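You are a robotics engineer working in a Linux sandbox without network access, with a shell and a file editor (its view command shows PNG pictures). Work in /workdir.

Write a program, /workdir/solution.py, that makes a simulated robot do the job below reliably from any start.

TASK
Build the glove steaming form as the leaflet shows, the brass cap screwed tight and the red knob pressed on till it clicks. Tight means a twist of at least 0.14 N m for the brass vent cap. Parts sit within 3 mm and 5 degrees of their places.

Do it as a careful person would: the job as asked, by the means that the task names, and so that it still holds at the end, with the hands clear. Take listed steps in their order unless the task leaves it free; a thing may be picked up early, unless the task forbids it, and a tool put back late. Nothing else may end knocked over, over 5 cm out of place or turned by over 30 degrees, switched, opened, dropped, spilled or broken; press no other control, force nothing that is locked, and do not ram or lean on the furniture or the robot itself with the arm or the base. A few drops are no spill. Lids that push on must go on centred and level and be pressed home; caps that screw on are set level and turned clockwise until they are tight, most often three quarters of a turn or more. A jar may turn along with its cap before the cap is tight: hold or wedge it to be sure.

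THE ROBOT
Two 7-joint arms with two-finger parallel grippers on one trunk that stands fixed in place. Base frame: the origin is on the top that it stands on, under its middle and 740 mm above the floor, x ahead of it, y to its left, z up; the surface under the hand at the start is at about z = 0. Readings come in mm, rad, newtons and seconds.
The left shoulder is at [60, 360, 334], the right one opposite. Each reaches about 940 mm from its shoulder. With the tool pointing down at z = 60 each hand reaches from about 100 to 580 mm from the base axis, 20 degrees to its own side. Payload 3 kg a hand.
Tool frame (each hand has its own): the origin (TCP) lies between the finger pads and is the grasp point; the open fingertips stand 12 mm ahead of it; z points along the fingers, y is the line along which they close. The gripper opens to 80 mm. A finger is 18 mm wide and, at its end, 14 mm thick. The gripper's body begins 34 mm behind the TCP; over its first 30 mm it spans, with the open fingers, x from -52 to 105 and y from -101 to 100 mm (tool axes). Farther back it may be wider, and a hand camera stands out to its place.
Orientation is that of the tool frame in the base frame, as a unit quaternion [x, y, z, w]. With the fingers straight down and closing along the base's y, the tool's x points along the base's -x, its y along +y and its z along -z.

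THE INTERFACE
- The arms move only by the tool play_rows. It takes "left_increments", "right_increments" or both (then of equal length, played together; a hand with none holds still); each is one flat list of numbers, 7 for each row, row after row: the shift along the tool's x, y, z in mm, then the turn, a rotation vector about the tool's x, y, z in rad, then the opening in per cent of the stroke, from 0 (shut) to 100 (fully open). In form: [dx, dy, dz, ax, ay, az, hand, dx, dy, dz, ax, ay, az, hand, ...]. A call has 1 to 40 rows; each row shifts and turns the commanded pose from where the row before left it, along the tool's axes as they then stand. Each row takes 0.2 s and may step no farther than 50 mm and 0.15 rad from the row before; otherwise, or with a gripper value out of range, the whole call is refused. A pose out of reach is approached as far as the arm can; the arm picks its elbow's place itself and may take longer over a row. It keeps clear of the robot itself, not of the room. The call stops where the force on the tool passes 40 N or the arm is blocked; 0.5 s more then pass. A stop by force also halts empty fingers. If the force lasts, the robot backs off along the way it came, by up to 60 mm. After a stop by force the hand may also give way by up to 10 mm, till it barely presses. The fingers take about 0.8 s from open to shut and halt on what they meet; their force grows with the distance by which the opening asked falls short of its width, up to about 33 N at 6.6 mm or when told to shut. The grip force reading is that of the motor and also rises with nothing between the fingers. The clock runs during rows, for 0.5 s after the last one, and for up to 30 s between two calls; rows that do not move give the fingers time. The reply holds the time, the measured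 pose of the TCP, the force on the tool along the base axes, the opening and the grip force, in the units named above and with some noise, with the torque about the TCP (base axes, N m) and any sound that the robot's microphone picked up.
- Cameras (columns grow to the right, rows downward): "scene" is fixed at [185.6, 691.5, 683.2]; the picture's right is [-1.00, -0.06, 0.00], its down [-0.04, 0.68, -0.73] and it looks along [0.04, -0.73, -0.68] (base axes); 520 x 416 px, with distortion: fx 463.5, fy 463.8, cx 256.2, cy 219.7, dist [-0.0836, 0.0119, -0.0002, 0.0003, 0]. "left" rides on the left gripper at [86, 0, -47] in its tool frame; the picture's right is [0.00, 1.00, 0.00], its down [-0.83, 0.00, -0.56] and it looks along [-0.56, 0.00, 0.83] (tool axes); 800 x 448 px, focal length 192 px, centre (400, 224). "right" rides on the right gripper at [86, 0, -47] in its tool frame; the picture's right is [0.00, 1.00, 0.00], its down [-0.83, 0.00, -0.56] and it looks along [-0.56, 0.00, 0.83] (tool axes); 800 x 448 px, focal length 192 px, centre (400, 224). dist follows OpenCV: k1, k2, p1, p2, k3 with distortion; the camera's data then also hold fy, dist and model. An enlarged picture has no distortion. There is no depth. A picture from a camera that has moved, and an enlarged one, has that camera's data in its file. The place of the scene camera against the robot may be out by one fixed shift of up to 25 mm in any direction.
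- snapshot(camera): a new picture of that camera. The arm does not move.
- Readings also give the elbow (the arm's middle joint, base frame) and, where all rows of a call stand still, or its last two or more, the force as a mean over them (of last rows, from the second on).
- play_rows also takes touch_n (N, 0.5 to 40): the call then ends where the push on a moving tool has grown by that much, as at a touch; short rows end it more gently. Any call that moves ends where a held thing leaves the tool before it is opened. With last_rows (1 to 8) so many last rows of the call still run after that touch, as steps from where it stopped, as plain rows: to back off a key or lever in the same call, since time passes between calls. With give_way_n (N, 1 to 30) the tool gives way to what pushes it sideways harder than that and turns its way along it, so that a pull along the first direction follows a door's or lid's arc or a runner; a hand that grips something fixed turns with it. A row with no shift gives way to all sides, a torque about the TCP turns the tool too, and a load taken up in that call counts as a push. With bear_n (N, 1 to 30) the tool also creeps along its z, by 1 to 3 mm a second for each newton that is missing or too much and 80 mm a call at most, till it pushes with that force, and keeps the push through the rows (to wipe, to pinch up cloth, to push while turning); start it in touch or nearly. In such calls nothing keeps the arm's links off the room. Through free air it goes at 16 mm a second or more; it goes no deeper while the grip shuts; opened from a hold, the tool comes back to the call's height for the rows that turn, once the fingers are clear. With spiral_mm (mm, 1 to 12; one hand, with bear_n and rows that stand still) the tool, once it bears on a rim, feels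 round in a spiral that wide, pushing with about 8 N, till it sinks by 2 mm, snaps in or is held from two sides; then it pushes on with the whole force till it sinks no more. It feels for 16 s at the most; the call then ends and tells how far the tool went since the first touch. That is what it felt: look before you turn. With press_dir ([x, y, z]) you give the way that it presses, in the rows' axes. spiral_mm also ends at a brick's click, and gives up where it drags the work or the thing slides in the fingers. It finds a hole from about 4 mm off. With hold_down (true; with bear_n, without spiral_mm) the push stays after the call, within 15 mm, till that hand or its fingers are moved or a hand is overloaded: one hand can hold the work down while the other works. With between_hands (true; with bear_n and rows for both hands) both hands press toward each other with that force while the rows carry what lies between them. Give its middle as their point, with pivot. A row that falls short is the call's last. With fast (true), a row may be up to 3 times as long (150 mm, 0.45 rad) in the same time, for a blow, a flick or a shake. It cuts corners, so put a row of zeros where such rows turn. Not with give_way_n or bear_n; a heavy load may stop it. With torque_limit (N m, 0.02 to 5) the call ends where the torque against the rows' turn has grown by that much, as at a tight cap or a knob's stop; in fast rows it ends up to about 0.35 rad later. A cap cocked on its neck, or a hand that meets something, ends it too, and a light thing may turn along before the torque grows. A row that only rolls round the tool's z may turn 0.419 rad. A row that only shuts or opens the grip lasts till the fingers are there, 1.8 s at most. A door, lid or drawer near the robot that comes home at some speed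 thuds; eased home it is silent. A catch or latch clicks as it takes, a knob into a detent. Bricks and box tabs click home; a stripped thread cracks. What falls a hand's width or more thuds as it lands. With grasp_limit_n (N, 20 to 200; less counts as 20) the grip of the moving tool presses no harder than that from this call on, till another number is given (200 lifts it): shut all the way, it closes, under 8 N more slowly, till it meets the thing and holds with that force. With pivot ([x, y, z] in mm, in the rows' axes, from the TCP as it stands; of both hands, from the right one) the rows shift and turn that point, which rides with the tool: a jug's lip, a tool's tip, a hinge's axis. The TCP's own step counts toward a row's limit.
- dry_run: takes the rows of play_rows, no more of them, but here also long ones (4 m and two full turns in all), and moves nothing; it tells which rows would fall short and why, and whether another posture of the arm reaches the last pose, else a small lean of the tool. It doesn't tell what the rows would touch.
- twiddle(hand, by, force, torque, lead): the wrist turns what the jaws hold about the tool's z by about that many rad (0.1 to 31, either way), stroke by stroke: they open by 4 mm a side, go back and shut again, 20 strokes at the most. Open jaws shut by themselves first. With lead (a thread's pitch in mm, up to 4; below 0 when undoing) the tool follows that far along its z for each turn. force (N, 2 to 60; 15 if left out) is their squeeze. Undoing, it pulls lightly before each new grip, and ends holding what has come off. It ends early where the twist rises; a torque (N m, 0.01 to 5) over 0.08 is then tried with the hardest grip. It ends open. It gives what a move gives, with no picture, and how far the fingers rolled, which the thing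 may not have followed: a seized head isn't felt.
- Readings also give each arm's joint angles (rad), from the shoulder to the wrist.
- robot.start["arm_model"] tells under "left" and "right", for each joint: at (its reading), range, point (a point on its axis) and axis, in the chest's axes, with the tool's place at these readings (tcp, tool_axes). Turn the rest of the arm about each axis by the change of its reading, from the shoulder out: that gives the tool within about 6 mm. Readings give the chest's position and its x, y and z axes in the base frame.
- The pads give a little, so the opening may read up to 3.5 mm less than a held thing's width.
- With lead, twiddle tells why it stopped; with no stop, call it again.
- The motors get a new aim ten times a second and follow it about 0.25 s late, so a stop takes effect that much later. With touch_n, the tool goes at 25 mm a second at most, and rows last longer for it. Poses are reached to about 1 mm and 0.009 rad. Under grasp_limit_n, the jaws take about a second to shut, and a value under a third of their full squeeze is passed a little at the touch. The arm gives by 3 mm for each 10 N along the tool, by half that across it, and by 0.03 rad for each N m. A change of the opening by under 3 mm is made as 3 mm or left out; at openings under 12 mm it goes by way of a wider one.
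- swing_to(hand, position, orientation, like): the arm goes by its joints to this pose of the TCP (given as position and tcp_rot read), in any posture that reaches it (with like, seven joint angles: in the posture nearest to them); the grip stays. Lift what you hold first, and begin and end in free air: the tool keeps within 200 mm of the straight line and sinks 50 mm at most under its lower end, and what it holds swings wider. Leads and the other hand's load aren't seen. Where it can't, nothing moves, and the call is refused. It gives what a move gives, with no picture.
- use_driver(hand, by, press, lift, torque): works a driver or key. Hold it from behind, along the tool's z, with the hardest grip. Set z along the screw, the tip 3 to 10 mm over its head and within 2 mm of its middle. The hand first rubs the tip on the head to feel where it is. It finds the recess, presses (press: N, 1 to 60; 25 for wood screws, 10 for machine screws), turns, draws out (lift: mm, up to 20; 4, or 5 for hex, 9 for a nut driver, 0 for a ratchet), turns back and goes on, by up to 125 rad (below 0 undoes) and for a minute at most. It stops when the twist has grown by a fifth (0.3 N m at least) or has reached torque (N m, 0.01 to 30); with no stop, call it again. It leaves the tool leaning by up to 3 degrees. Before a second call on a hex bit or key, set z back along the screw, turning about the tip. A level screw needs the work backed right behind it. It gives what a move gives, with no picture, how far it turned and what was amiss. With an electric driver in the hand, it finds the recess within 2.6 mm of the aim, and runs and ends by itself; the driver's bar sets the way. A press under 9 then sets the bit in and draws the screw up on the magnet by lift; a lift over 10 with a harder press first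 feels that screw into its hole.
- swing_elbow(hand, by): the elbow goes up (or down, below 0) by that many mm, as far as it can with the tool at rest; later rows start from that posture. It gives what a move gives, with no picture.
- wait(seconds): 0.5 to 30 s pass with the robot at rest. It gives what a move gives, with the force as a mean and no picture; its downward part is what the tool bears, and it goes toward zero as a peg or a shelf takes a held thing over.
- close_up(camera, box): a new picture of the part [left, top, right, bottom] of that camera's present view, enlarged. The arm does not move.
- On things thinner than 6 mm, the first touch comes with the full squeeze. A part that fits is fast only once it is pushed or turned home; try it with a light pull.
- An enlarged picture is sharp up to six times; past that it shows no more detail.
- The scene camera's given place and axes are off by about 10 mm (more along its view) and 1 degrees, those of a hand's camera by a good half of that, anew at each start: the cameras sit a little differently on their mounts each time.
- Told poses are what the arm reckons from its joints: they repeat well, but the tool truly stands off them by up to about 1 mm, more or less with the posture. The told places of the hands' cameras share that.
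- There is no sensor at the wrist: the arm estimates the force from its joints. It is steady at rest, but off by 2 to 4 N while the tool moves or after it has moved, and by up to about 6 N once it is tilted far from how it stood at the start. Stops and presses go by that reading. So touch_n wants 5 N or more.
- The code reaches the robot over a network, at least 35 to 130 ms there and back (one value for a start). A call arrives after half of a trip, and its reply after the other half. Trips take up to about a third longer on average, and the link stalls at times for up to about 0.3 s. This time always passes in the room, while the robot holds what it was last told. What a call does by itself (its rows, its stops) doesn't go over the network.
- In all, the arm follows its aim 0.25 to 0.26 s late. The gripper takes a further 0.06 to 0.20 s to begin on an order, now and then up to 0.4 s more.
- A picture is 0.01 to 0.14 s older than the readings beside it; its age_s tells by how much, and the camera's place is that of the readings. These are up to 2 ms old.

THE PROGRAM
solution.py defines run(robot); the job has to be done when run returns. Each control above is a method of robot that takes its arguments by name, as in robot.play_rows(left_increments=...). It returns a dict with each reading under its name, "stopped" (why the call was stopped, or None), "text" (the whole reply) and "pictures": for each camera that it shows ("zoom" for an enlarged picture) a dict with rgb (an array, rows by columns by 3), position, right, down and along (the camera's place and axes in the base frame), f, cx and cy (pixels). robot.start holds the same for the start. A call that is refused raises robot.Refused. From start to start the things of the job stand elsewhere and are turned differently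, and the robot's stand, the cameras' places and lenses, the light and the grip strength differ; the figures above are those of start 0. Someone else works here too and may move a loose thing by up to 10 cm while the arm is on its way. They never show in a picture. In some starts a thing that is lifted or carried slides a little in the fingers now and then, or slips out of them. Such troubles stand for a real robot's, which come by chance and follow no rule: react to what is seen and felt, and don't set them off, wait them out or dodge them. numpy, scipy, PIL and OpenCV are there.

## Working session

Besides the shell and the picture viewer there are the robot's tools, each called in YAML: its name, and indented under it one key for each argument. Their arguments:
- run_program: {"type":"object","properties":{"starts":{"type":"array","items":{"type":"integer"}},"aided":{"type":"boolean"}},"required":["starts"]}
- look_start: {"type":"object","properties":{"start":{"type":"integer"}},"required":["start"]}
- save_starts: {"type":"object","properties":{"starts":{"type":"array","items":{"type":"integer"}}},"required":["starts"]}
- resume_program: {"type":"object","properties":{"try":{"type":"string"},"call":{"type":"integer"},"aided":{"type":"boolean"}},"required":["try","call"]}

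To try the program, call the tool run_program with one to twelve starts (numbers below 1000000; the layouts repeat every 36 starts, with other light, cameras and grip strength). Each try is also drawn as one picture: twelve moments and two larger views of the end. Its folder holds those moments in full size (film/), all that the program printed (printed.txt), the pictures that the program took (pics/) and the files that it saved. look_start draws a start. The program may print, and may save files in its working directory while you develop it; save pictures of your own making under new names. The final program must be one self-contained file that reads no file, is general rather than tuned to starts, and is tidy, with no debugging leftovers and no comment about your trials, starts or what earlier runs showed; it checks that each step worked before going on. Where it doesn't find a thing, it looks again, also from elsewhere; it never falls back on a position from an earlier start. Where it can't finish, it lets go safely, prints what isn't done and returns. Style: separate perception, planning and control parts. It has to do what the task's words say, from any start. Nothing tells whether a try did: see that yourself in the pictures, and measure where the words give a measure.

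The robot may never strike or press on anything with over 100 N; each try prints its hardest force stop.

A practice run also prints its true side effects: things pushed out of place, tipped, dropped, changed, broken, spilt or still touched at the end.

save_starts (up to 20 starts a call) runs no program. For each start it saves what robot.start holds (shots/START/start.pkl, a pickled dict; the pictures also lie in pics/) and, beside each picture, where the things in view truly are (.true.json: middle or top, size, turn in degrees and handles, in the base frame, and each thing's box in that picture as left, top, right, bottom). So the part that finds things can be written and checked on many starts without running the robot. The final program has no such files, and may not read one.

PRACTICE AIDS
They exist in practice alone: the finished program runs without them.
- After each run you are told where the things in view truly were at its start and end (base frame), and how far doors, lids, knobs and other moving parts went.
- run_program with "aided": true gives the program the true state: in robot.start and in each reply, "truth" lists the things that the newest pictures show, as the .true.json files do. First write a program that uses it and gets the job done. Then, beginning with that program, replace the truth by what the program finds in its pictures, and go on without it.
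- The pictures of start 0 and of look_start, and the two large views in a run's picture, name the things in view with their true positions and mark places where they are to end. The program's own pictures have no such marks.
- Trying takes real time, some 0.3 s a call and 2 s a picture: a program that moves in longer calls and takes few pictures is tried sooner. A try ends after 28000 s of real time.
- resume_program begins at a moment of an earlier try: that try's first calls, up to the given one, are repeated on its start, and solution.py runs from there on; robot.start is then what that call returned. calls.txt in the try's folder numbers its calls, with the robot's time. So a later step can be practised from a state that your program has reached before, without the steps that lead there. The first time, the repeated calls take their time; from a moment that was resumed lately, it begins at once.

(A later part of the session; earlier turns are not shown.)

View /workdir/dev/m.png

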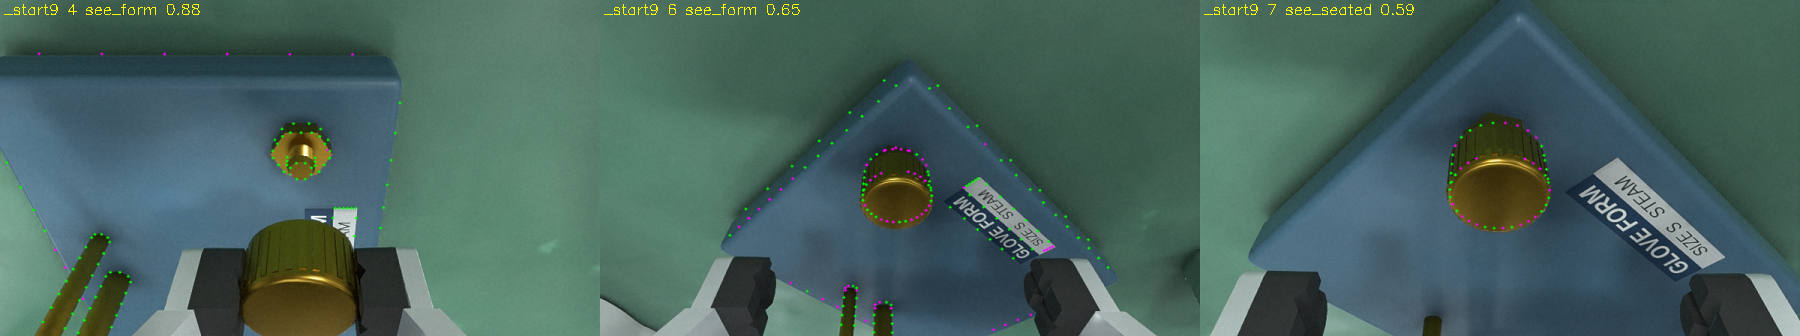

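```bash
cd /workdir; ls; wc -l src/*.py
```

```text
dev
pics
runs
shots
solution.py
src
start0
   84 src/a_geometry.py
  119 src/b_shapes.py
  160 src/c_parts.py
  259 src/d_vision.py
  231 src/e_world.py
  108 src/f_kinematics.py
  177 src/g_room.py
  197 src/h_grasps.py
  155 src/i_control.py
  397 src/j_job.py
 1887 total
```

```bash
cd /workdir; cat src/j_job.py
```

```text
# =============================================================================
# Control: the job
# =============================================================================

TIGHT = 0.17                # N m: the twist that the cap has to bear, with a margin
VIEWS = ({"left": ((230, 270), (300, 0)), "right": ((300, -240), (220, -500))},
         {"left": ((330, 140), (200, -90)), "right": ((220, -170), (370, -420))})


def apart(frame, other):
    """How far two poses differ: mm, with a degree counted as one mm."""
    step = difference(frame, other)
    return np.linalg.norm(step[:3]) + np.degrees(np.linalg.norm(step[3:]))


class Job:
    """Builds the form step by step, one hand at a time."""

    def __init__(self, robot):
        self.hands = {name: Hand(robot, name) for name in HANDS}
        self.world, self.done, self.surveys, self.banned = World(), 0, 0, set()
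        self.active = self.hands[HANDS[0]]
        self.parks = {name: Room(hand.arm, []).reach(pose([(200, hand.arm.side * 700, 420)], turn(Z, hand.arm.side * 1.1) @ DOWN))[1][0]
                      for name, hand in self.hands.items()}

    # ---- getting about

    def other(self, hand):
        return self.hands[HANDS[hand.name == HANDS[0]]]

    def room(self, hand, *without):
        """A hand's free space once the other one is out of the way."""
        other = self.other(hand)
        return Room(hand.arm, self.world.solids(*without) + arm_solids(other.arm, self.parks[other.name]))

    def rooms(self, *without):
        return {name: self.room(hand, *without) for name, hand in self.hands.items()}

    def swing(self, hand, joints):
        """Go to a posture by a clear way; False if there is none."""
        if np.abs(hand.joints - joints).max() < 0.02:
            return True
        other = self.other(hand)
        room = Room(hand.arm, self.world.solids() + arm_solids(other.arm, other.joints))
        way = room.route(hand.joints, joints, hand.width, hand.load)
        for stop in way or ():
            hand.swing(stop)
        return way is not None

    def park(self, hand):
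        return np.abs(hand.joints - self.parks[hand.name]).max() < 0.2 or self.swing(hand, self.parks[hand.name])

    def travel(self, hand, joints):
        other = self.other(hand)
        parked = self.park(other) or self.park(hand) and self.park(other)
        self.active = hand
        if not (parked and self.swing(hand, joints)):
            raise Trouble(f"there is no clear way for the {hand.name} arm")

    # ---- looking

    def prepare(self):
        """Lift the hands over the leaflet and find their cameras' true places."""
        for hand in self.hands.values():
            hand.order = 100.0
            hand.rise(max(0.0, 400 - hand.tool[2, 3]))
        for hand in self.hands.values():
            for _ in range(4):
                if hand.calibrate():
                    break
                hand.move(hand.tool @ pose(rotation=turn(Z, 0.4 * hand.arm.side)))
            else:
                raise Trouble(f"the {hand.name} camera does not show its fingers")

    def survey(self):
        """Look over the whole table, from other places than the last time."""
        views = {}
        for hand in (self.active, self.other(self.active)):
            hand.own_view.frame = hand.own_view.tool @ hand.mount
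            views[hand] = [hand.own_view]
            for x, y in VIEWS[self.surveys % len(VIEWS)][hand.name]:
                pitch = np.arcsin(-MOUNT[0, 2]) - np.arctan2(370 - x, 470)
                tools = pose((x, y, 470), turn(Z, np.radians([0, -15, 15])) @ turn(Y, pitch) @ DOWN) @ pose(-MOUNT[:3, 3])
                costs, joints = self.room(hand).reach(tools)
                self.travel(hand, joints[np.argmin(costs + (0, 1, 1))])
                views[hand].append(hand.overview())
        wanted = [kind for kind, _, _ in STEPS[len(self.world.mounted):]]
        for hand in self.hands.values():
            if hand.part:
                wanted.remove(hand.part.kind)
        missing = self.world.update(list(views.values()), wanted)
        self.surveys += 1
        if missing:
            raise Lost(f"the {missing[0]} was not found")
        for hand in views if self.surveys == 1 else ():
            hand.mount = hand.own_view.mount

    def see(self, hand, thing):
        """Look closely at a thing on the table."""
        picture = hand.look(carry(thing.frame, thing.shape.edges[:, :3]), 16, hand.jaws)
        found = find_on_table(thing, picture, self.world.solids(thing))
        if found.share < CLEAR:
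            raise Lost(f"the {thing.kind} is not where it was")
        thing.frame = found.frame

    def see_form(self, hand, seat):
        """Look closely at the form around one place on it."""
        world = self.world
        picture = hand.look(carry(world.base.frame, seat + grid((-40, 40), (-40, 40), (0, 30))), 14, hand.jaws)
        found = find_on_table(world.base, picture, hand.holding + world.solids(world.base, *world.mounted), world.form())
        if found.share < 0.8 * CLEAR:
            raise Lost("the base is not where it was")
        world.move_base(found.frame)

    def see_held(self, hand):
        """Check that the hand still holds its part, and find out how."""
        part = hand.part
        if not -4.5 < hand.width - hand.grip.width < 3:
            self.let_go(hand)
            raise Lost(f"the {part.kind} is not in the fingers")
        picture = hand.look(carry(hand.held, part.shape.edges[:, :3]), 12)
        found = find_in_hand(part, hand.held, picture, hand.jaws + self.world.solids())
        if found.share > 0.8 * CLEAR:
            hand.grip = Grip(inverse(found.frame) @ picture.tool, hand.grip.width, play=hand.grip.opening - hand.grip.width)

    def see_seated(self, hand, part, seat):
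        """How far a part on the form stands proud of its place."""
        self.see_form(hand, seat)
        picture = hand.look(carry(part.frame, part.shape.edges[:, :3]), 16)
        found = find_seated(part, picture, hand.jaws + self.world.solids(part))
        step = found.frame[:3, 3] - part.frame[:3, 3]
        if found.share < 0.8 * CLEAR or np.linalg.norm(step[:2]) > 3:
            self.world.mounted.remove(part)
            raise Lost(f"the {part.kind} does not sit on the form")
        return step[2]

    # ---- handling a part

    def let_go(self, hand):
        hand.open_to(min(hand.grip.width + 12, hand.grip.opening))
        hand.part = hand.grip = None

    def plan(self, part, goal):
        """The next transfer toward a goal: of the part itself, or else of one that stands in its way."""
        handicap = {name: 0.7 * (hand is not self.active) + sum(banned == name for banned, _ in self.banned)
                    for name, hand in self.hands.items()}

        def planner(thing, *gone):
            return Planner(self.rooms(thing, *gone), thing, self.world.spots, handicap, self.banned)

        plan = planner(part).plan(goal)
        near = [thing for thing in self.world.loose if (thing.kind, True) in GRIPS and thing is not part]
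        near = sorted(near, key=lambda thing: np.linalg.norm(thing.middle - part.middle))[:3]
        for group in ([0], [1], [2], [0, 1], [0, 2], [0, 1, 2]) if plan.cost > 9 else ():
            blockers = [near[index] for index in group if index < len(near)]
            if planner(part, *blockers).plan(goal).cost < min(plan.cost - 4, 14):
                aside = planner(blockers[0]).aside()
                if aside.hand:
                    return blockers[0], aside
        if not plan.hand:
            raise Trouble(f"no hand can get at the {part.kind}")
        return part, plan

    def pick(self, part, plan):
        """Take a part; False if it has to be planned anew."""
        hand, planned = self.hands[plan.hand], part.frame
        hand.open_to(80)
        self.banned.add((hand.name, plan.grip))
        self.travel(hand, plan.pick.joints)
        self.banned.remove((hand.name, plan.grip))
        self.see(hand, part)
        if apart(planned, part.frame) > 2.5:
            return False
        tool = part.frame @ inverse(planned) @ plan.pick.tool
        if not hand.can_reach(shifted(tool, (0, 0, HOVER)), tool):
            self.banned.add((hand.name, plan.grip))
            return False
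        hand.open_to(plan.grip.opening)
        hand.move(shifted(tool, (0, 0, HOVER - 5)))
        if not hand.try_move(shifted(tool, (0, 0, 2)), pace=5.0, touch_n=10):
            self.banned.add((hand.name, plan.grip))
            raise Lost(f"something is in the way to the {part.kind}")
        hand.settle(tool)
        hand.shut()
        self.world.loose.remove(part)
        hand.part, hand.grip = part, Grip(plan.grip.tool @ inverse(tool) @ hand.tool, plan.grip.width, play=plan.grip.opening - plan.grip.width)
        hand.rise(HOVER, pace=15.0)
        return True

    def lower(self, hand, frame, travel):
        """Lower the held part toward a pose till it touches; returns how far above that it stopped."""
        hand.settle(shifted(frame @ hand.grip.tool, (0, 0, travel + 4)))
        grip = hand.grip
        self.see_held(hand)
        if apart(grip.tool, hand.grip.tool) > 3:
            raise Trouble(f"the {hand.part.kind} slid in the fingers")
        hand.settle(shifted(frame @ hand.grip.tool, (0, 0, travel + 3)))
        hand.try_move(shifted(frame @ hand.grip.tool, (0, 0, -4)), pace=2.0, touch_n=8)
        return hand.held[2, 3] - frame[2, 3]

    def set_aside(self, hand, goal=None):
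        """Put the held part down on the table."""
        self.see_held(hand)
        part, room = hand.part, self.room(hand)
        goals = ([goal] if goal else []) + [Goal(frame) for frame in resting_places(room, part, self.world.spots)]
        station = next((each for each in (place_station(room, part, hand.grip, goal, hand.joints) for goal in goals)
                        if each.cost < 8), None)
        if not station:
            raise Trouble(f"there is no place to put the {part.kind} down")
        self.travel(hand, station.joints)
        self.see_held(hand)
        self.lower(hand, station.part, 0.0)
        part.frame = station.part
        self.let_go(hand)
        self.world.loose.append(part)
        hand.rise(station.rise + 15)
        self.banned.clear()

    def mount(self, hand, seat, travel):
        """Bring the held part onto its post or into its socket."""
        self.see_held(hand)
        part, grip, base = hand.part, hand.grip, self.world.base.frame
        station = place_station(self.room(hand), part, grip, Goal(base @ pose(seat), travel, True), hand.joints)
        if station.cost == np.inf:
            return self.set_aside(hand)
        self.travel(hand, station.joints)
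        self.see_held(hand)
        self.see_form(hand, seat)
        if max(apart(grip.tool, hand.grip.tool), apart(base, self.world.base.frame)) > 3:
            return
        frame = self.world.base.frame @ inverse(base) @ station.part
        proud = self.lower(hand, frame, travel)
        if proud > travel - 2.5:
            hand.bear(10, spiral_mm=3)
            proud = hand.held[2, 3] - frame[2, 3]
        if proud > travel - 2.5:
            raise Trouble(f"the {part.kind} did not go on")
        if proud > 1.5 and part.kind not in ("cap", "knob"):
            hand.try_move(shifted(frame @ hand.grip.tool, (0, 0, -8)), pace=2.0, touch_n=22)
        self.let_go(hand)
        part.frame = self.world.base.frame @ pose(seat)
        self.world.mounted.append(part)
        hand.move(shifted(frame @ grip.tool, (0, 0, station.rise)))

    # ---- making a part fast

    def hover(self, part, seat, find):
        """Bring a hand over a part on the form, to the station that find gives for its room."""
        choices = [(find(self.room(hand, part), part, hand.joints), hand) for hand in self.hands.values()]
        station, hand = min(choices, key=lambda choice: choice[0].cost + (choice[1] is not self.active))
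        if station.cost == np.inf:
            raise Trouble(f"no hand can get at the {part.kind} on the form")
        before = self.world.base.frame
        hand.open_to(80)
        self.travel(hand, station.joints)
        self.see_seated(hand, part, seat)
        if apart(before, self.world.base.frame) > 3:
            raise Trouble("the base has moved")
        station.tool = self.world.base.frame @ inverse(before) @ station.tool
        return hand, station

    def screw(self, cap, seat):
        """Turn the cap clockwise, stroke by stroke, till it bears the twist."""
        hand, station = self.hover(cap, seat, screw_station)
        hand.open_to(40)
        hand.move(shifted(station.tool, (0, 0, 25)), shifted(station.tool, (0, 0, 3)), pace=5.0, touch_n=10)
        for turned in np.arange(0, 11 * np.pi, station.stroke):
            start = shifted(station.tool, (0, 0, max(0.0, 3 - 0.2 * turned)))
            hand.move(start)
            if hand.twiddle(station.stroke) and turned < 8.5 * np.pi:
                continue
            hand.move(start)
            if self.bears_twist(hand):
                hand.rise(station.rise)
                return
        raise Trouble("the cap does not get tight")

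    def bears_twist(self, hand):
        """Twist the cap with the hardest grip; what the wrist is rid of as the jaws open is the twist that it bore."""
        hand.shut()
        if abs(hand.width - 27) > 3:
            raise Trouble("the cap is not in the fingers")
        hand.move(hand.tool @ pose(rotation=turn(Z, 0.15)), spin=0.03)
        hand.wait()
        twist = hand.twist
        hand.open_to(40)
        return twist - hand.twist >= TIGHT

    def press(self, part, seat):
        """Press a part home with the shut fingertips; True if it clicked."""
        hand, station = self.hover(part, seat, press_station)
        hand.shut()
        hand.move(shifted(station.tool, (0, 0, 20)))
        hand.try_move(shifted(station.tool, (0, 0, -3)), pace=2.0, touch_n=7)
        heard = hand.heard
        if not heard:
            hand.bear(29)
            heard = hand.heard
        if not heard and hand.tool[2, 3] - station.tool[2, 3] > 1.5:
            hand.try_move(shifted(hand.tool, (0, 0, -8)), pace=0.7, touch_n=9)
            heard = hand.heard
        hand.try_move(shifted(station.tool, (0, 0, station.rise + 10)))
        return "snap" in heard or "click" in heard

    def fasten(self, part, seat):
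        """Screw or press a part home as it needs, and check that it is."""
        clicked = part.kind == "knob" and self.press(part, seat)
        if part.kind == "cap":
            self.screw(part, seat)
        self.active.open_to(80)
        proud = self.see_seated(self.active, part, seat)
        if proud > 2 and part.kind not in ("cap", "knob"):
            self.press(part, seat)
            self.active.open_to(80)
            proud = self.see_seated(self.active, part, seat)
        if proud > (3 if clicked else 2):
            raise Trouble(f"the {part.kind} is not home")

    # ---- the steps

    def advance(self):
        """Do the next piece of the present step."""
        kind, seat, travel = STEPS[self.done]
        world, hand = self.world, next((hand for hand in self.hands.values() if hand.part), None)
        part = next((thing for thing in world.loose if thing.kind == kind), None)
        if len(world.mounted) > self.done:
            self.fasten(world.mounted[-1], seat)
            self.done += 1
            self.banned.clear()
        elif hand and hand.part.kind == kind:
            self.mount(hand, seat, travel)
        elif hand:
            self.set_aside(hand)
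        elif part:
            part, plan = self.plan(part, Goal(world.base.frame @ pose(seat), travel, True))
            if self.pick(part, plan) and not plan.goal.final:
                self.set_aside(self.active, plan.goal)
        else:
            raise Lost(f"no {kind} was found")

    def back_off(self):
        """After a trouble: take the active hand straight up, out of the work."""
        hand = self.active
        if hand.part and hand.width < hand.grip.width - 4.5:
            self.let_go(hand)
        elif not hand.part and hand.width > 5 and hand.order == 0:
            hand.open_to(hand.width + 12)
        for _ in range(8):
            if self.room(hand).swing_gap(hand.joints[None], hand.width, hand.load)[0] > 15 and hand.tool[2, 3] > 90:
                break
            hand.try_move(shifted(hand.tool, (0, 0, 25)), pace=10.0)

    def build(self):
        self.prepare()
        lost = True
        for step in range(len(STEPS)):
            troubles = 0
            for _ in range(30):
                try:
                    if lost:
                        self.survey()
                        lost = False
                    self.advance()
                except Trouble as trouble:
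                    troubles += 1
                    if troubles > 7:
                        raise
                    print(f"Trying again: {trouble}.")
                    self.back_off()
                    lost = lost or isinstance(trouble, Lost) or troubles % 3 == 0
                if self.done > step:
                    break
            else:
                raise Trouble(f"the {STEPS[step][0]} does not get to its place")

    def finish(self):
        """Put down whatever is still held, and take the hands out of the way."""
        for hand in (self.active, self.other(self.active)):
            try:
                if hand.part:
                    self.set_aside(hand)
                self.park(hand)
            except Trouble as trouble:
                print(f"The {hand.name} hand is not clear: {trouble}.")


def run(robot):
    job = Job(robot)
    try:
        job.build()
        print("The form is built.")
    except (Trouble, robot.Refused) as trouble:
        print(f"Stopped: {trouble}. Not done: {', '.join(kind for kind, _, _ in STEPS[job.done:])}.")
        job.back_off()
    job.finish()
```

```bash
cd /workdir; cat src/a_geometry.py src/b_shapes.py src/c_parts.py
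```

```text
import cv2
import numpy as np
from scipy.sparse.csgraph import dijkstra
from scipy.spatial.transform import Rotation

# =============================================================================
# Geometry (mm and rad; a pose is a 4 x 4 matrix)
# =============================================================================

X, Y, Z = np.eye(3)
DOWN = np.diag([-1.0, 1.0, -1.0])       # fingers down, camera looking along the base's x
HANDS = ("left", "right")


def unit(v):
    v = np.asarray(v, float)
    return v / np.maximum(np.linalg.norm(v, axis=-1, keepdims=True), 1e-12)


def turn(axis, angle):
    """Rotation matrices about one axis, for one angle or an array of them."""
    k = np.cross(np.eye(3), axis)
    angle = np.asarray(angle, float)[..., None, None]
    return np.eye(3) + np.sin(angle) * k + (1 - np.cos(angle)) * (k @ k)


def pose(place=(0, 0, 0), rotation=np.eye(3)):
    place, rotation = np.asarray(place, float), np.asarray(rotation, float)
    out = np.zeros(np.broadcast_shapes(place.shape[:-1], rotation.shape[:-2]) + (4, 4))
    out[..., :3, :3], out[..., :3, 3], out[..., 3, 3] = rotation, place, 1.0
    return out


def inverse(frame):
    back = np.swapaxes(frame[..., :3, :3], -1, -2)
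    return pose(-(back @ frame[..., :3, 3:])[..., 0], back)


def carry(frame, points):
    """Points given in a frame (or a stack of frames), in that frame's parent."""
    points = np.asarray(points, float)
    if points.ndim == 1:
        return frame[..., :3, :3] @ points + frame[..., :3, 3]
    return points @ np.swapaxes(frame[..., :3, :3], -1, -2) + frame[..., None, :3, 3]


def shifted(frame, by):
    out = np.array(frame)
    out[..., :3, 3] += by
    return out


def nudge(step):
    """The pose for a shift and a rotation vector."""
    return pose(step[:3], Rotation.from_rotvec(step[3:]).as_matrix())


def difference(frame, other):
    """Shift and rotation vector from one pose to another, in the first one's axes."""
    rel = inverse(frame) @ other
    return np.r_[rel[:3, 3], Rotation.from_matrix(rel[:3, :3]).as_rotvec()]


def between(first, last, shares):
    step = difference(first, last)
    return np.array([first @ nudge(step * share) for share in shares])


def angle_between(a, b):
    return np.arccos(np.clip(np.sum(unit(a) * unit(b), -1), -1, 1))


def wrap(angle):
    return (angle + np.pi) % (2 * np.pi) - np.pi


def heading(frame):
    return np.arctan2(frame[..., 1, 0], frame[..., 0, 0])


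def grid(*axes):
    """Every combination of the values, one row for each."""
    return np.stack(np.meshgrid(*axes, indexing="ij"), -1).reshape(-1, len(axes)).astype(float)


# =============================================================================
# Shapes: solids (for clearance and hiding) and edges (for seeing)
# =============================================================================


def solid(centre, size, corner=0.0, edge=0.0, rotation=np.eye(3)):
    """A box whose upright corners and whose top and bottom edges may be rounded."""
    return [(pose(centre, rotation), np.array(size) / 2, corner, edge)]


def rod(x, y, low, high, diameter, edge=0.0):
    return solid((x, y, (low + high) / 2), (diameter, diameter, high - low), diameter / 2, edge)


def placed(frame, solids):
    return [(frame @ f, *rest) for f, *rest in solids]


def distance(solids, points, reach=np.inf):
    """Signed distance from each point to the nearest solid, where that is less than reach."""
    flat = points.reshape(-1, 3)
    out = np.full(len(flat), reach, float)
    if not len(flat):
        return out.reshape(points.shape[:-1])
    columns = np.ascontiguousarray(flat.T)
    low, high = columns.min(1), columns.max(1)
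    for frame, half, corner, edge in solids:
        centre, extent = frame[:3, 3], np.abs(frame[:3, :3]) @ half + reach
        if np.any(centre - extent > high) or np.any(centre + extent < low):
            continue
        near = np.flatnonzero(np.abs(columns[2] - centre[2]) < extent[2])
        for axis in (1, 0):
            near = near[np.abs(columns[axis, near] - centre[axis]) < extent[axis]]
        local = np.abs((flat[near] - centre) @ frame[:3, :3]) - half
        level = _outside(local[:, 0] + corner, local[:, 1] + corner) - corner
        out[near] = np.minimum(out[near], _outside(level + edge, local[:, 2] + edge) - edge)
    return out.reshape(points.shape[:-1])


def _outside(a, b):
    return np.hypot(np.maximum(a, 0), np.maximum(b, 0)) + np.minimum(np.maximum(a, b), 0)


# An edge is a set of rows: point, tangent and the radius by which the edge is rounded.

def line(start, end, count, radius=0.0):
    start, end = np.array(start, float), np.array(end, float)
    shares = (np.arange(count)[:, None] + 0.5) / count
    return np.c_[start + (end - start) * shares, np.tile(np.r_[unit(end - start), radius], (count, 1))]


def loop(corners, count, radius=0.0):
    return np.vstack([line(a, b, count, radius) for a, b in zip(corners, np.roll(corners, -1, 0))])


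def rectangle(x0, x1, y0, y1, z, count, radius=0.0):
    return loop([(x0, y0, z), (x1, y0, z), (x1, y1, z), (x0, y1, z)], count, radius)


def oval(x, y, z, length, width, count, radius=0.0, power=2.0):
    angles = (np.arange(count) + 0.5) * 2 * np.pi / count

    def at(a):
        span = (np.abs(np.cos(a)) ** power + np.abs(np.sin(a)) ** power) ** (-1 / power)
        return np.c_[x + span * np.cos(a) * length / 2, y + span * np.sin(a) * width / 2, np.full(count, z)]

    return np.c_[at(angles), unit(at(angles + 0.01) - at(angles - 0.01)), np.full(count, radius)]


def ring(x, y, z, diameter, count, radius=0.0):
    return oval(x, y, z, diameter - 2 * radius, diameter - 2 * radius, count, radius)


def ball(centre, diameter, count):
    k = np.arange(count) + 0.5
    height, angle = k / count, k * 2.39996
    level = np.sqrt(1 - height ** 2)
    return np.c_[np.tile(centre, (count, 1)), level * np.cos(angle), level * np.sin(angle), height,
                 np.full(count, diameter / 2)]


class Shape:
    """The solids and edges of a thing, in its own frame."""

    def __init__(self, solids, edges):
        self.solids, self.edges = solids, np.vstack(edges)

    @property
    def height(self):
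        return max(frame[2, 3] + half[2] for frame, half, _, _ in self.solids)

    def at(self, frame):
        edges = np.c_[carry(frame, self.edges[:, :3]), self.edges[:, 3:6] @ frame[:3, :3].T, self.edges[:, 6]]
        return Shape(placed(frame, self.solids), [edges])

    def __add__(self, other):
        return Shape(self.solids + other.solids, [self.edges, other.edges])

    def rims(self, eye):
        """Each edge as the eye sees it: two sides of a rounded one."""
        rounded = np.flatnonzero(self.edges[:, 6] > 0)
        edges = self.edges[np.r_[:len(self.edges), rounded]]
        sides = np.r_[np.ones(len(self.edges)), -np.ones(len(rounded))][:, None]
        centres, tangents, radii = edges[:, :3], edges[:, 3:6], edges[:, 6:]
        sight = eye - centres
        across = sight - tangents * np.sum(sight * tangents, 1, keepdims=True)
        lean = radii / np.maximum(np.linalg.norm(across, axis=1, keepdims=True), 1.1 * radii + 1e-6)
        normals = sides * unit(np.cross(tangents, sight)) * np.sqrt(1 - lean ** 2) + unit(across) * lean
        return centres + radii * normals, tangents

    def in_sight(self, points, eye, others=()):
        """Which points are hidden neither by the shape itself nor by the other solids."""
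        steps = np.r_[0.0, 0.8, 1.6, 3, 5, 8:50:4, 52:130:7, 132:260:10]
        rays = points[:, None] + unit(eye - points)[:, None] * steps[:, None]
        inside = steps < np.linalg.norm(eye - points, axis=1, keepdims=True) - 25
        seen = np.all((distance(self.solids, rays, 1.0) > -0.25) | ~inside, 1)
        return seen & np.all((distance(others, rays, 2.0) > 1.0) | ~inside, 1)



# =============================================================================
# The parts, as the leaflet shows them. Each frame lies in the middle of the
# part's underside; the base has its label toward -y and the thick post toward -x.
# =============================================================================

PLATE_TOP, POST_TOP, PEG = 24.0, 97.0, 16.0
POSTS = ((-14.0, 12.0), (15.0, 8.0))        # x and diameter
POST_ROW = 50.0
STEM, STUD = (-68.0, -40.0), (68.0, -40.0)
STEM_TOP, STUD_TOP = 42.0, 39.0
CUFF_HEIGHT, PALM_HEIGHT, STEP_HEIGHT, RACK_HEIGHT = 45.0, 82.0, 40.0, 22.0
SOCKETS, THUMB_SOCKET = (-30.0, -10.0, 10.0, 30.0), -54.0
RACK_HOLES = (-90.0, -45.0, 0.0, 45.0, 90.0)


def hexagon(x, y, z, width, count):
    angles = np.pi / 2 + np.arange(6) * np.pi / 3
    return loop(np.c_[x + width / 3 ** 0.5 * np.cos(angles), y + width / 3 ** 0.5 * np.sin(angles), np.full(6, z)], count)


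def base_shape():
    solids = solid((0, 0, 12), (190, 150, 24), 4, 4)
    edges = [rectangle(-91, 91, -71, 71, 20, 14, 4), rectangle(-91, 91, -71, 71, 4, 6, 4),
             rectangle(-35.2, 35.2, -63.1, -53.1, 24.1, 6), line((-35, -41.1, 24.1), (35, -41.1, 24.1), 6)]
    for x, size in POSTS:
        solids += rod(x, POST_ROW, PLATE_TOP, POST_TOP, size - 0.3, 2.5)
        edges += [line((x, POST_ROW, 27), (x, POST_ROW, 93), 12, size / 2 - 0.15),
                  ring(x, POST_ROW, POST_TOP - 0.3, size - 3, 10), ring(x, POST_ROW, PLATE_TOP, size - 0.3, 8)]
    for (x, y), nut, shoulder, size, end, top in ((STEM, 14, 31.6, 5.8, 5, STEM_TOP), (STUD, 19.3, 29.6, 9.8, 7.7, STUD_TOP)):
        solids += rod(x, y, PLATE_TOP, shoulder, nut) + rod(x, y, PLATE_TOP, top - 0.3, size, 1.5)
        edges += [hexagon(x, y, shoulder, nut, 3), hexagon(x, y, PLATE_TOP, nut, 2), ring(x, y, top - 0.3, end, 8),
                  line((x, y, shoulder + 1), (x, y, top - 2), 3, size / 2)]
    return Shape(solids, edges)


def cuff_shape():
    solids = solid((0, 0, 22.5), (62, 30, 45), 13) + solid((0, 0, 10), (65, 35, 20), 16)
    edges = [oval(0, 0, CUFF_HEIGHT, 62.1, 30.1, 48, power=3), oval(0, 0, 0, 68, 38, 20, power=3)]
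    return Shape(solids, edges + [ring(x, 0, CUFF_HEIGHT, size + 0.4, 16) for x, size in POSTS])


def palm_shape():
    solids = (solid((0, 0, 58), (80.4, 24, 48), 1.2, 1.2) + solid((0, 0, 20), (62, 24, 40), 1.2, 1.2)
              + solid((-48, 0, 35), (35.6, 24, 10), 1.2, 1.2) + solid((-35, 0, 25), (30, 24, 14), 1.2, 1.2))
    edges = [rectangle(-39, 39, -10.8, 10.8, PALM_HEIGHT - 1.2, 10, 1.2), ring(THUMB_SOCKET, 0, STEP_HEIGHT, 8.5, 12),
             rectangle(-64.6, -39, -10.8, 10.8, STEP_HEIGHT - 1.2, 5, 1.2)]
    edges += [ring(x, 0, PALM_HEIGHT, 8.5, 12) for x in SOCKETS]
    for y in (-10.8, 10.8):
        edges += [line((x, y, 44), (x, y, 78), 4, 1.2) for x in (-39, 39)]
        edges += [line((39, y, 34), (29.5, y, 0), 4, 1.2), line((-64.6, y, 30.4), (-30.7, y, 1.2), 4, 1.2)]
    return Shape(solids, edges)


def digit_shape(size, length):
    solids = rod(0, 0, PEG, length - size / 2, size) + rod(0, 0, length - size, length, size, size / 2) + rod(0, 0, 0, PEG, 8, 1.5)
    return Shape(solids, [line((0, 0, PEG + 1), (0, 0, length - size / 2), 12, size / 2), ball((0, 0, length - size / 2), size, 26),
                          ring(0, 0, PEG, size, 14), line((0, 0, 2), (0, 0, PEG), 4, 3.9), ring(0, 0, 0.3, 6, 6)])


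def disc_shape(size, low, high, hub):
    return Shape(rod(0, 0, low, high, size, 1.2) + rod(0, 0, 0, high - 2, hub, 1.2),
                 [ring(0, 0, high - 1.2, size, 32, 1.2), ring(0, 0, low + 0.5, size, 24, 0.5),
                  line((0, 0, low + 2), (0, 0, high - 2), 3, size / 2)])


def rack_shape():
    return Shape(solid((0, 0, 11), (230, 50, RACK_HEIGHT)),
                 [rectangle(-115, 115, -25, 25, z, 14) for z in (0, RACK_HEIGHT)]
                 + [ring(x, 0, RACK_HEIGHT, 9.2, 10) for x in RACK_HOLES[1::2]])


def leaflet_shape():
    """A folded card that stands like a tent, its printed side toward -y."""
    ridge, solids = np.array([0, 50.0, 265.0]), solid((0, 0, 1), (420, 193, 2))
    for foot in (-96.5 * Y, 96.5 * Y):
        side = ridge - foot
        solids += solid(foot * 0.98 + side / 2, (420, 4, np.linalg.norm(side)), rotation=turn(X, -np.arctan2(side[1], side[2])))
    return Shape(solids, [loop([(-210, -96.5, 2), (210, -96.5, 2), ridge + 210 * X, ridge - 210 * X], 24)])


def jaw_edges(opening):
    """The clear edges of the gripper's own two fingers, in the tool's frame."""
    edges = np.vstack([
        line((7.47, 1, 10.77), (7.47, 13.5, 10.77), 14), line((8.83, 9.44, -5), (8.83, 9.44, 6), 10),
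        line((8.72, 14.38, -5), (8.72, 14.38, 6), 10), line((-8.77, 0.5, -5.51), (-8.77, 7.5, -5.51), 10),
        line((-8, 8.02, -5.96), (8, 8.02, -5.96), 12), line((-8.3, -0.03, -5.5), (-3.8, -0.03, -5.5), 5),
        line((9.01, 16.39, -7.25), (10.19, 23.79, -20.08), 14), line((-9.06, 8.77, -7.32), (-10.05, 15.54, -19.1), 12)])
    edges[:, 1] += opening / 2
    return Shape([], [edges, edges * (1, -1, 1, 1, -1, 1, 1)])


def jaw_solids(opening):
    """What of the gripper can hide things from its camera."""
    solids = solid((0, 0, -70), (42, 204, 72))
    for side in (-1, 1):
        for y, z, size in ((7.2, 3, (17.5, 14.4, 18)), (14, -10, (19, 12, 9)), (19, -18, (21, 13, 9)), (19, -28, (21, 15, 12))):
            solids += solid((0, side * (opening / 2 + y), z), size)
    return solids


# What of the robot stands on the table: the camera pole and the feet of the two arms.
POLE = (rod(0, 0, 0, 45, 110) + solid((-5, 0, 60), (90, 60, 50), 15) + solid((-16, 0, 92), (188, 54, 16), 6)
        + solid((-98, 0, 477), (64, 64, 800), 32, rotation=turn(Y, -0.22)))
ARM_FEET = [part for y in (-360, 360) for part in
            rod(60, y, 0, 140, 156) + rod(60, y, 0, 390, 124) + solid((0, y, 12), (180, 220, 24), 15)]

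SHAPES = {
    "base": base_shape(), "rack": rack_shape(), "cuff": cuff_shape(), "palm": palm_shape(),
    "cap": disc_shape(28, 0, 16, 20), "knob": disc_shape(32, 6, 18, 14), "thumb": digit_shape(22, 70),
    "short finger": digit_shape(17, 63), "medium finger": digit_shape(17, 80), "long finger": digit_shape(17, 94),
    "leaflet": leaflet_shape(),
}
DIGITS = {"thumb": (22.0, 70.0), "short finger": (17.0, 63.0), "medium finger": (17.0, 80.0), "long finger": (17.0, 94.0)}
PALM_FOOT = PLATE_TOP + CUFF_HEIGHT
FINGER_FOOT = PALM_FOOT + PALM_HEIGHT - PEG

# The leaflet's steps: the kind of part, its place on the base, and how far above that it first meets the work.
STEPS = [
    ("cap", (*STUD, 30.0), STUD_TOP - 30.0),
    ("knob", (*STEM, 32.0), STEM_TOP - 32.0),
    ("cuff", (0.0, POST_ROW, PLATE_TOP), POST_TOP - PLATE_TOP),
    ("palm", (0.0, POST_ROW, PALM_FOOT), POST_TOP - PALM_FOOT),
    ("thumb", (THUMB_SOCKET, POST_ROW, PALM_FOOT + STEP_HEIGHT - PEG), PEG),
    ("short finger", (SOCKETS[3], POST_ROW, FINGER_FOOT), PEG),
    ("medium finger", (SOCKETS[2], POST_ROW, FINGER_FOOT), PEG),
    ("medium finger", (SOCKETS[0], POST_ROW, FINGER_FOOT), PEG),
    ("long finger", (SOCKETS[1], POST_ROW, FINGER_FOOT), PEG),
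]


def lying(kind):
    """The pose of a thumb or finger that lies on the table, pointing along x."""
    size, length = DIGITS[kind]
    return pose((-length / 2, 0, size / 2), turn(Y, np.pi / 2))


class Thing:
    """A thing on the table, or a part on the base."""

    def __init__(self, kind, frame):
        self.kind, self.frame, self.shape = kind, frame, SHAPES[kind]

    @property
    def solids(self):
        return placed(self.frame, self.shape.solids)

    @property
    def middle(self):
        points = self.shape.edges[:, :3]
        return carry(self.frame, (points.min(0) + points.max(0)) / 2)

    @property
    def round(self):
        return self.kind in DIGITS or self.kind in ("cap", "knob")

    @property
    def upright(self):
        return self.frame[2, 2] > 0.95
```

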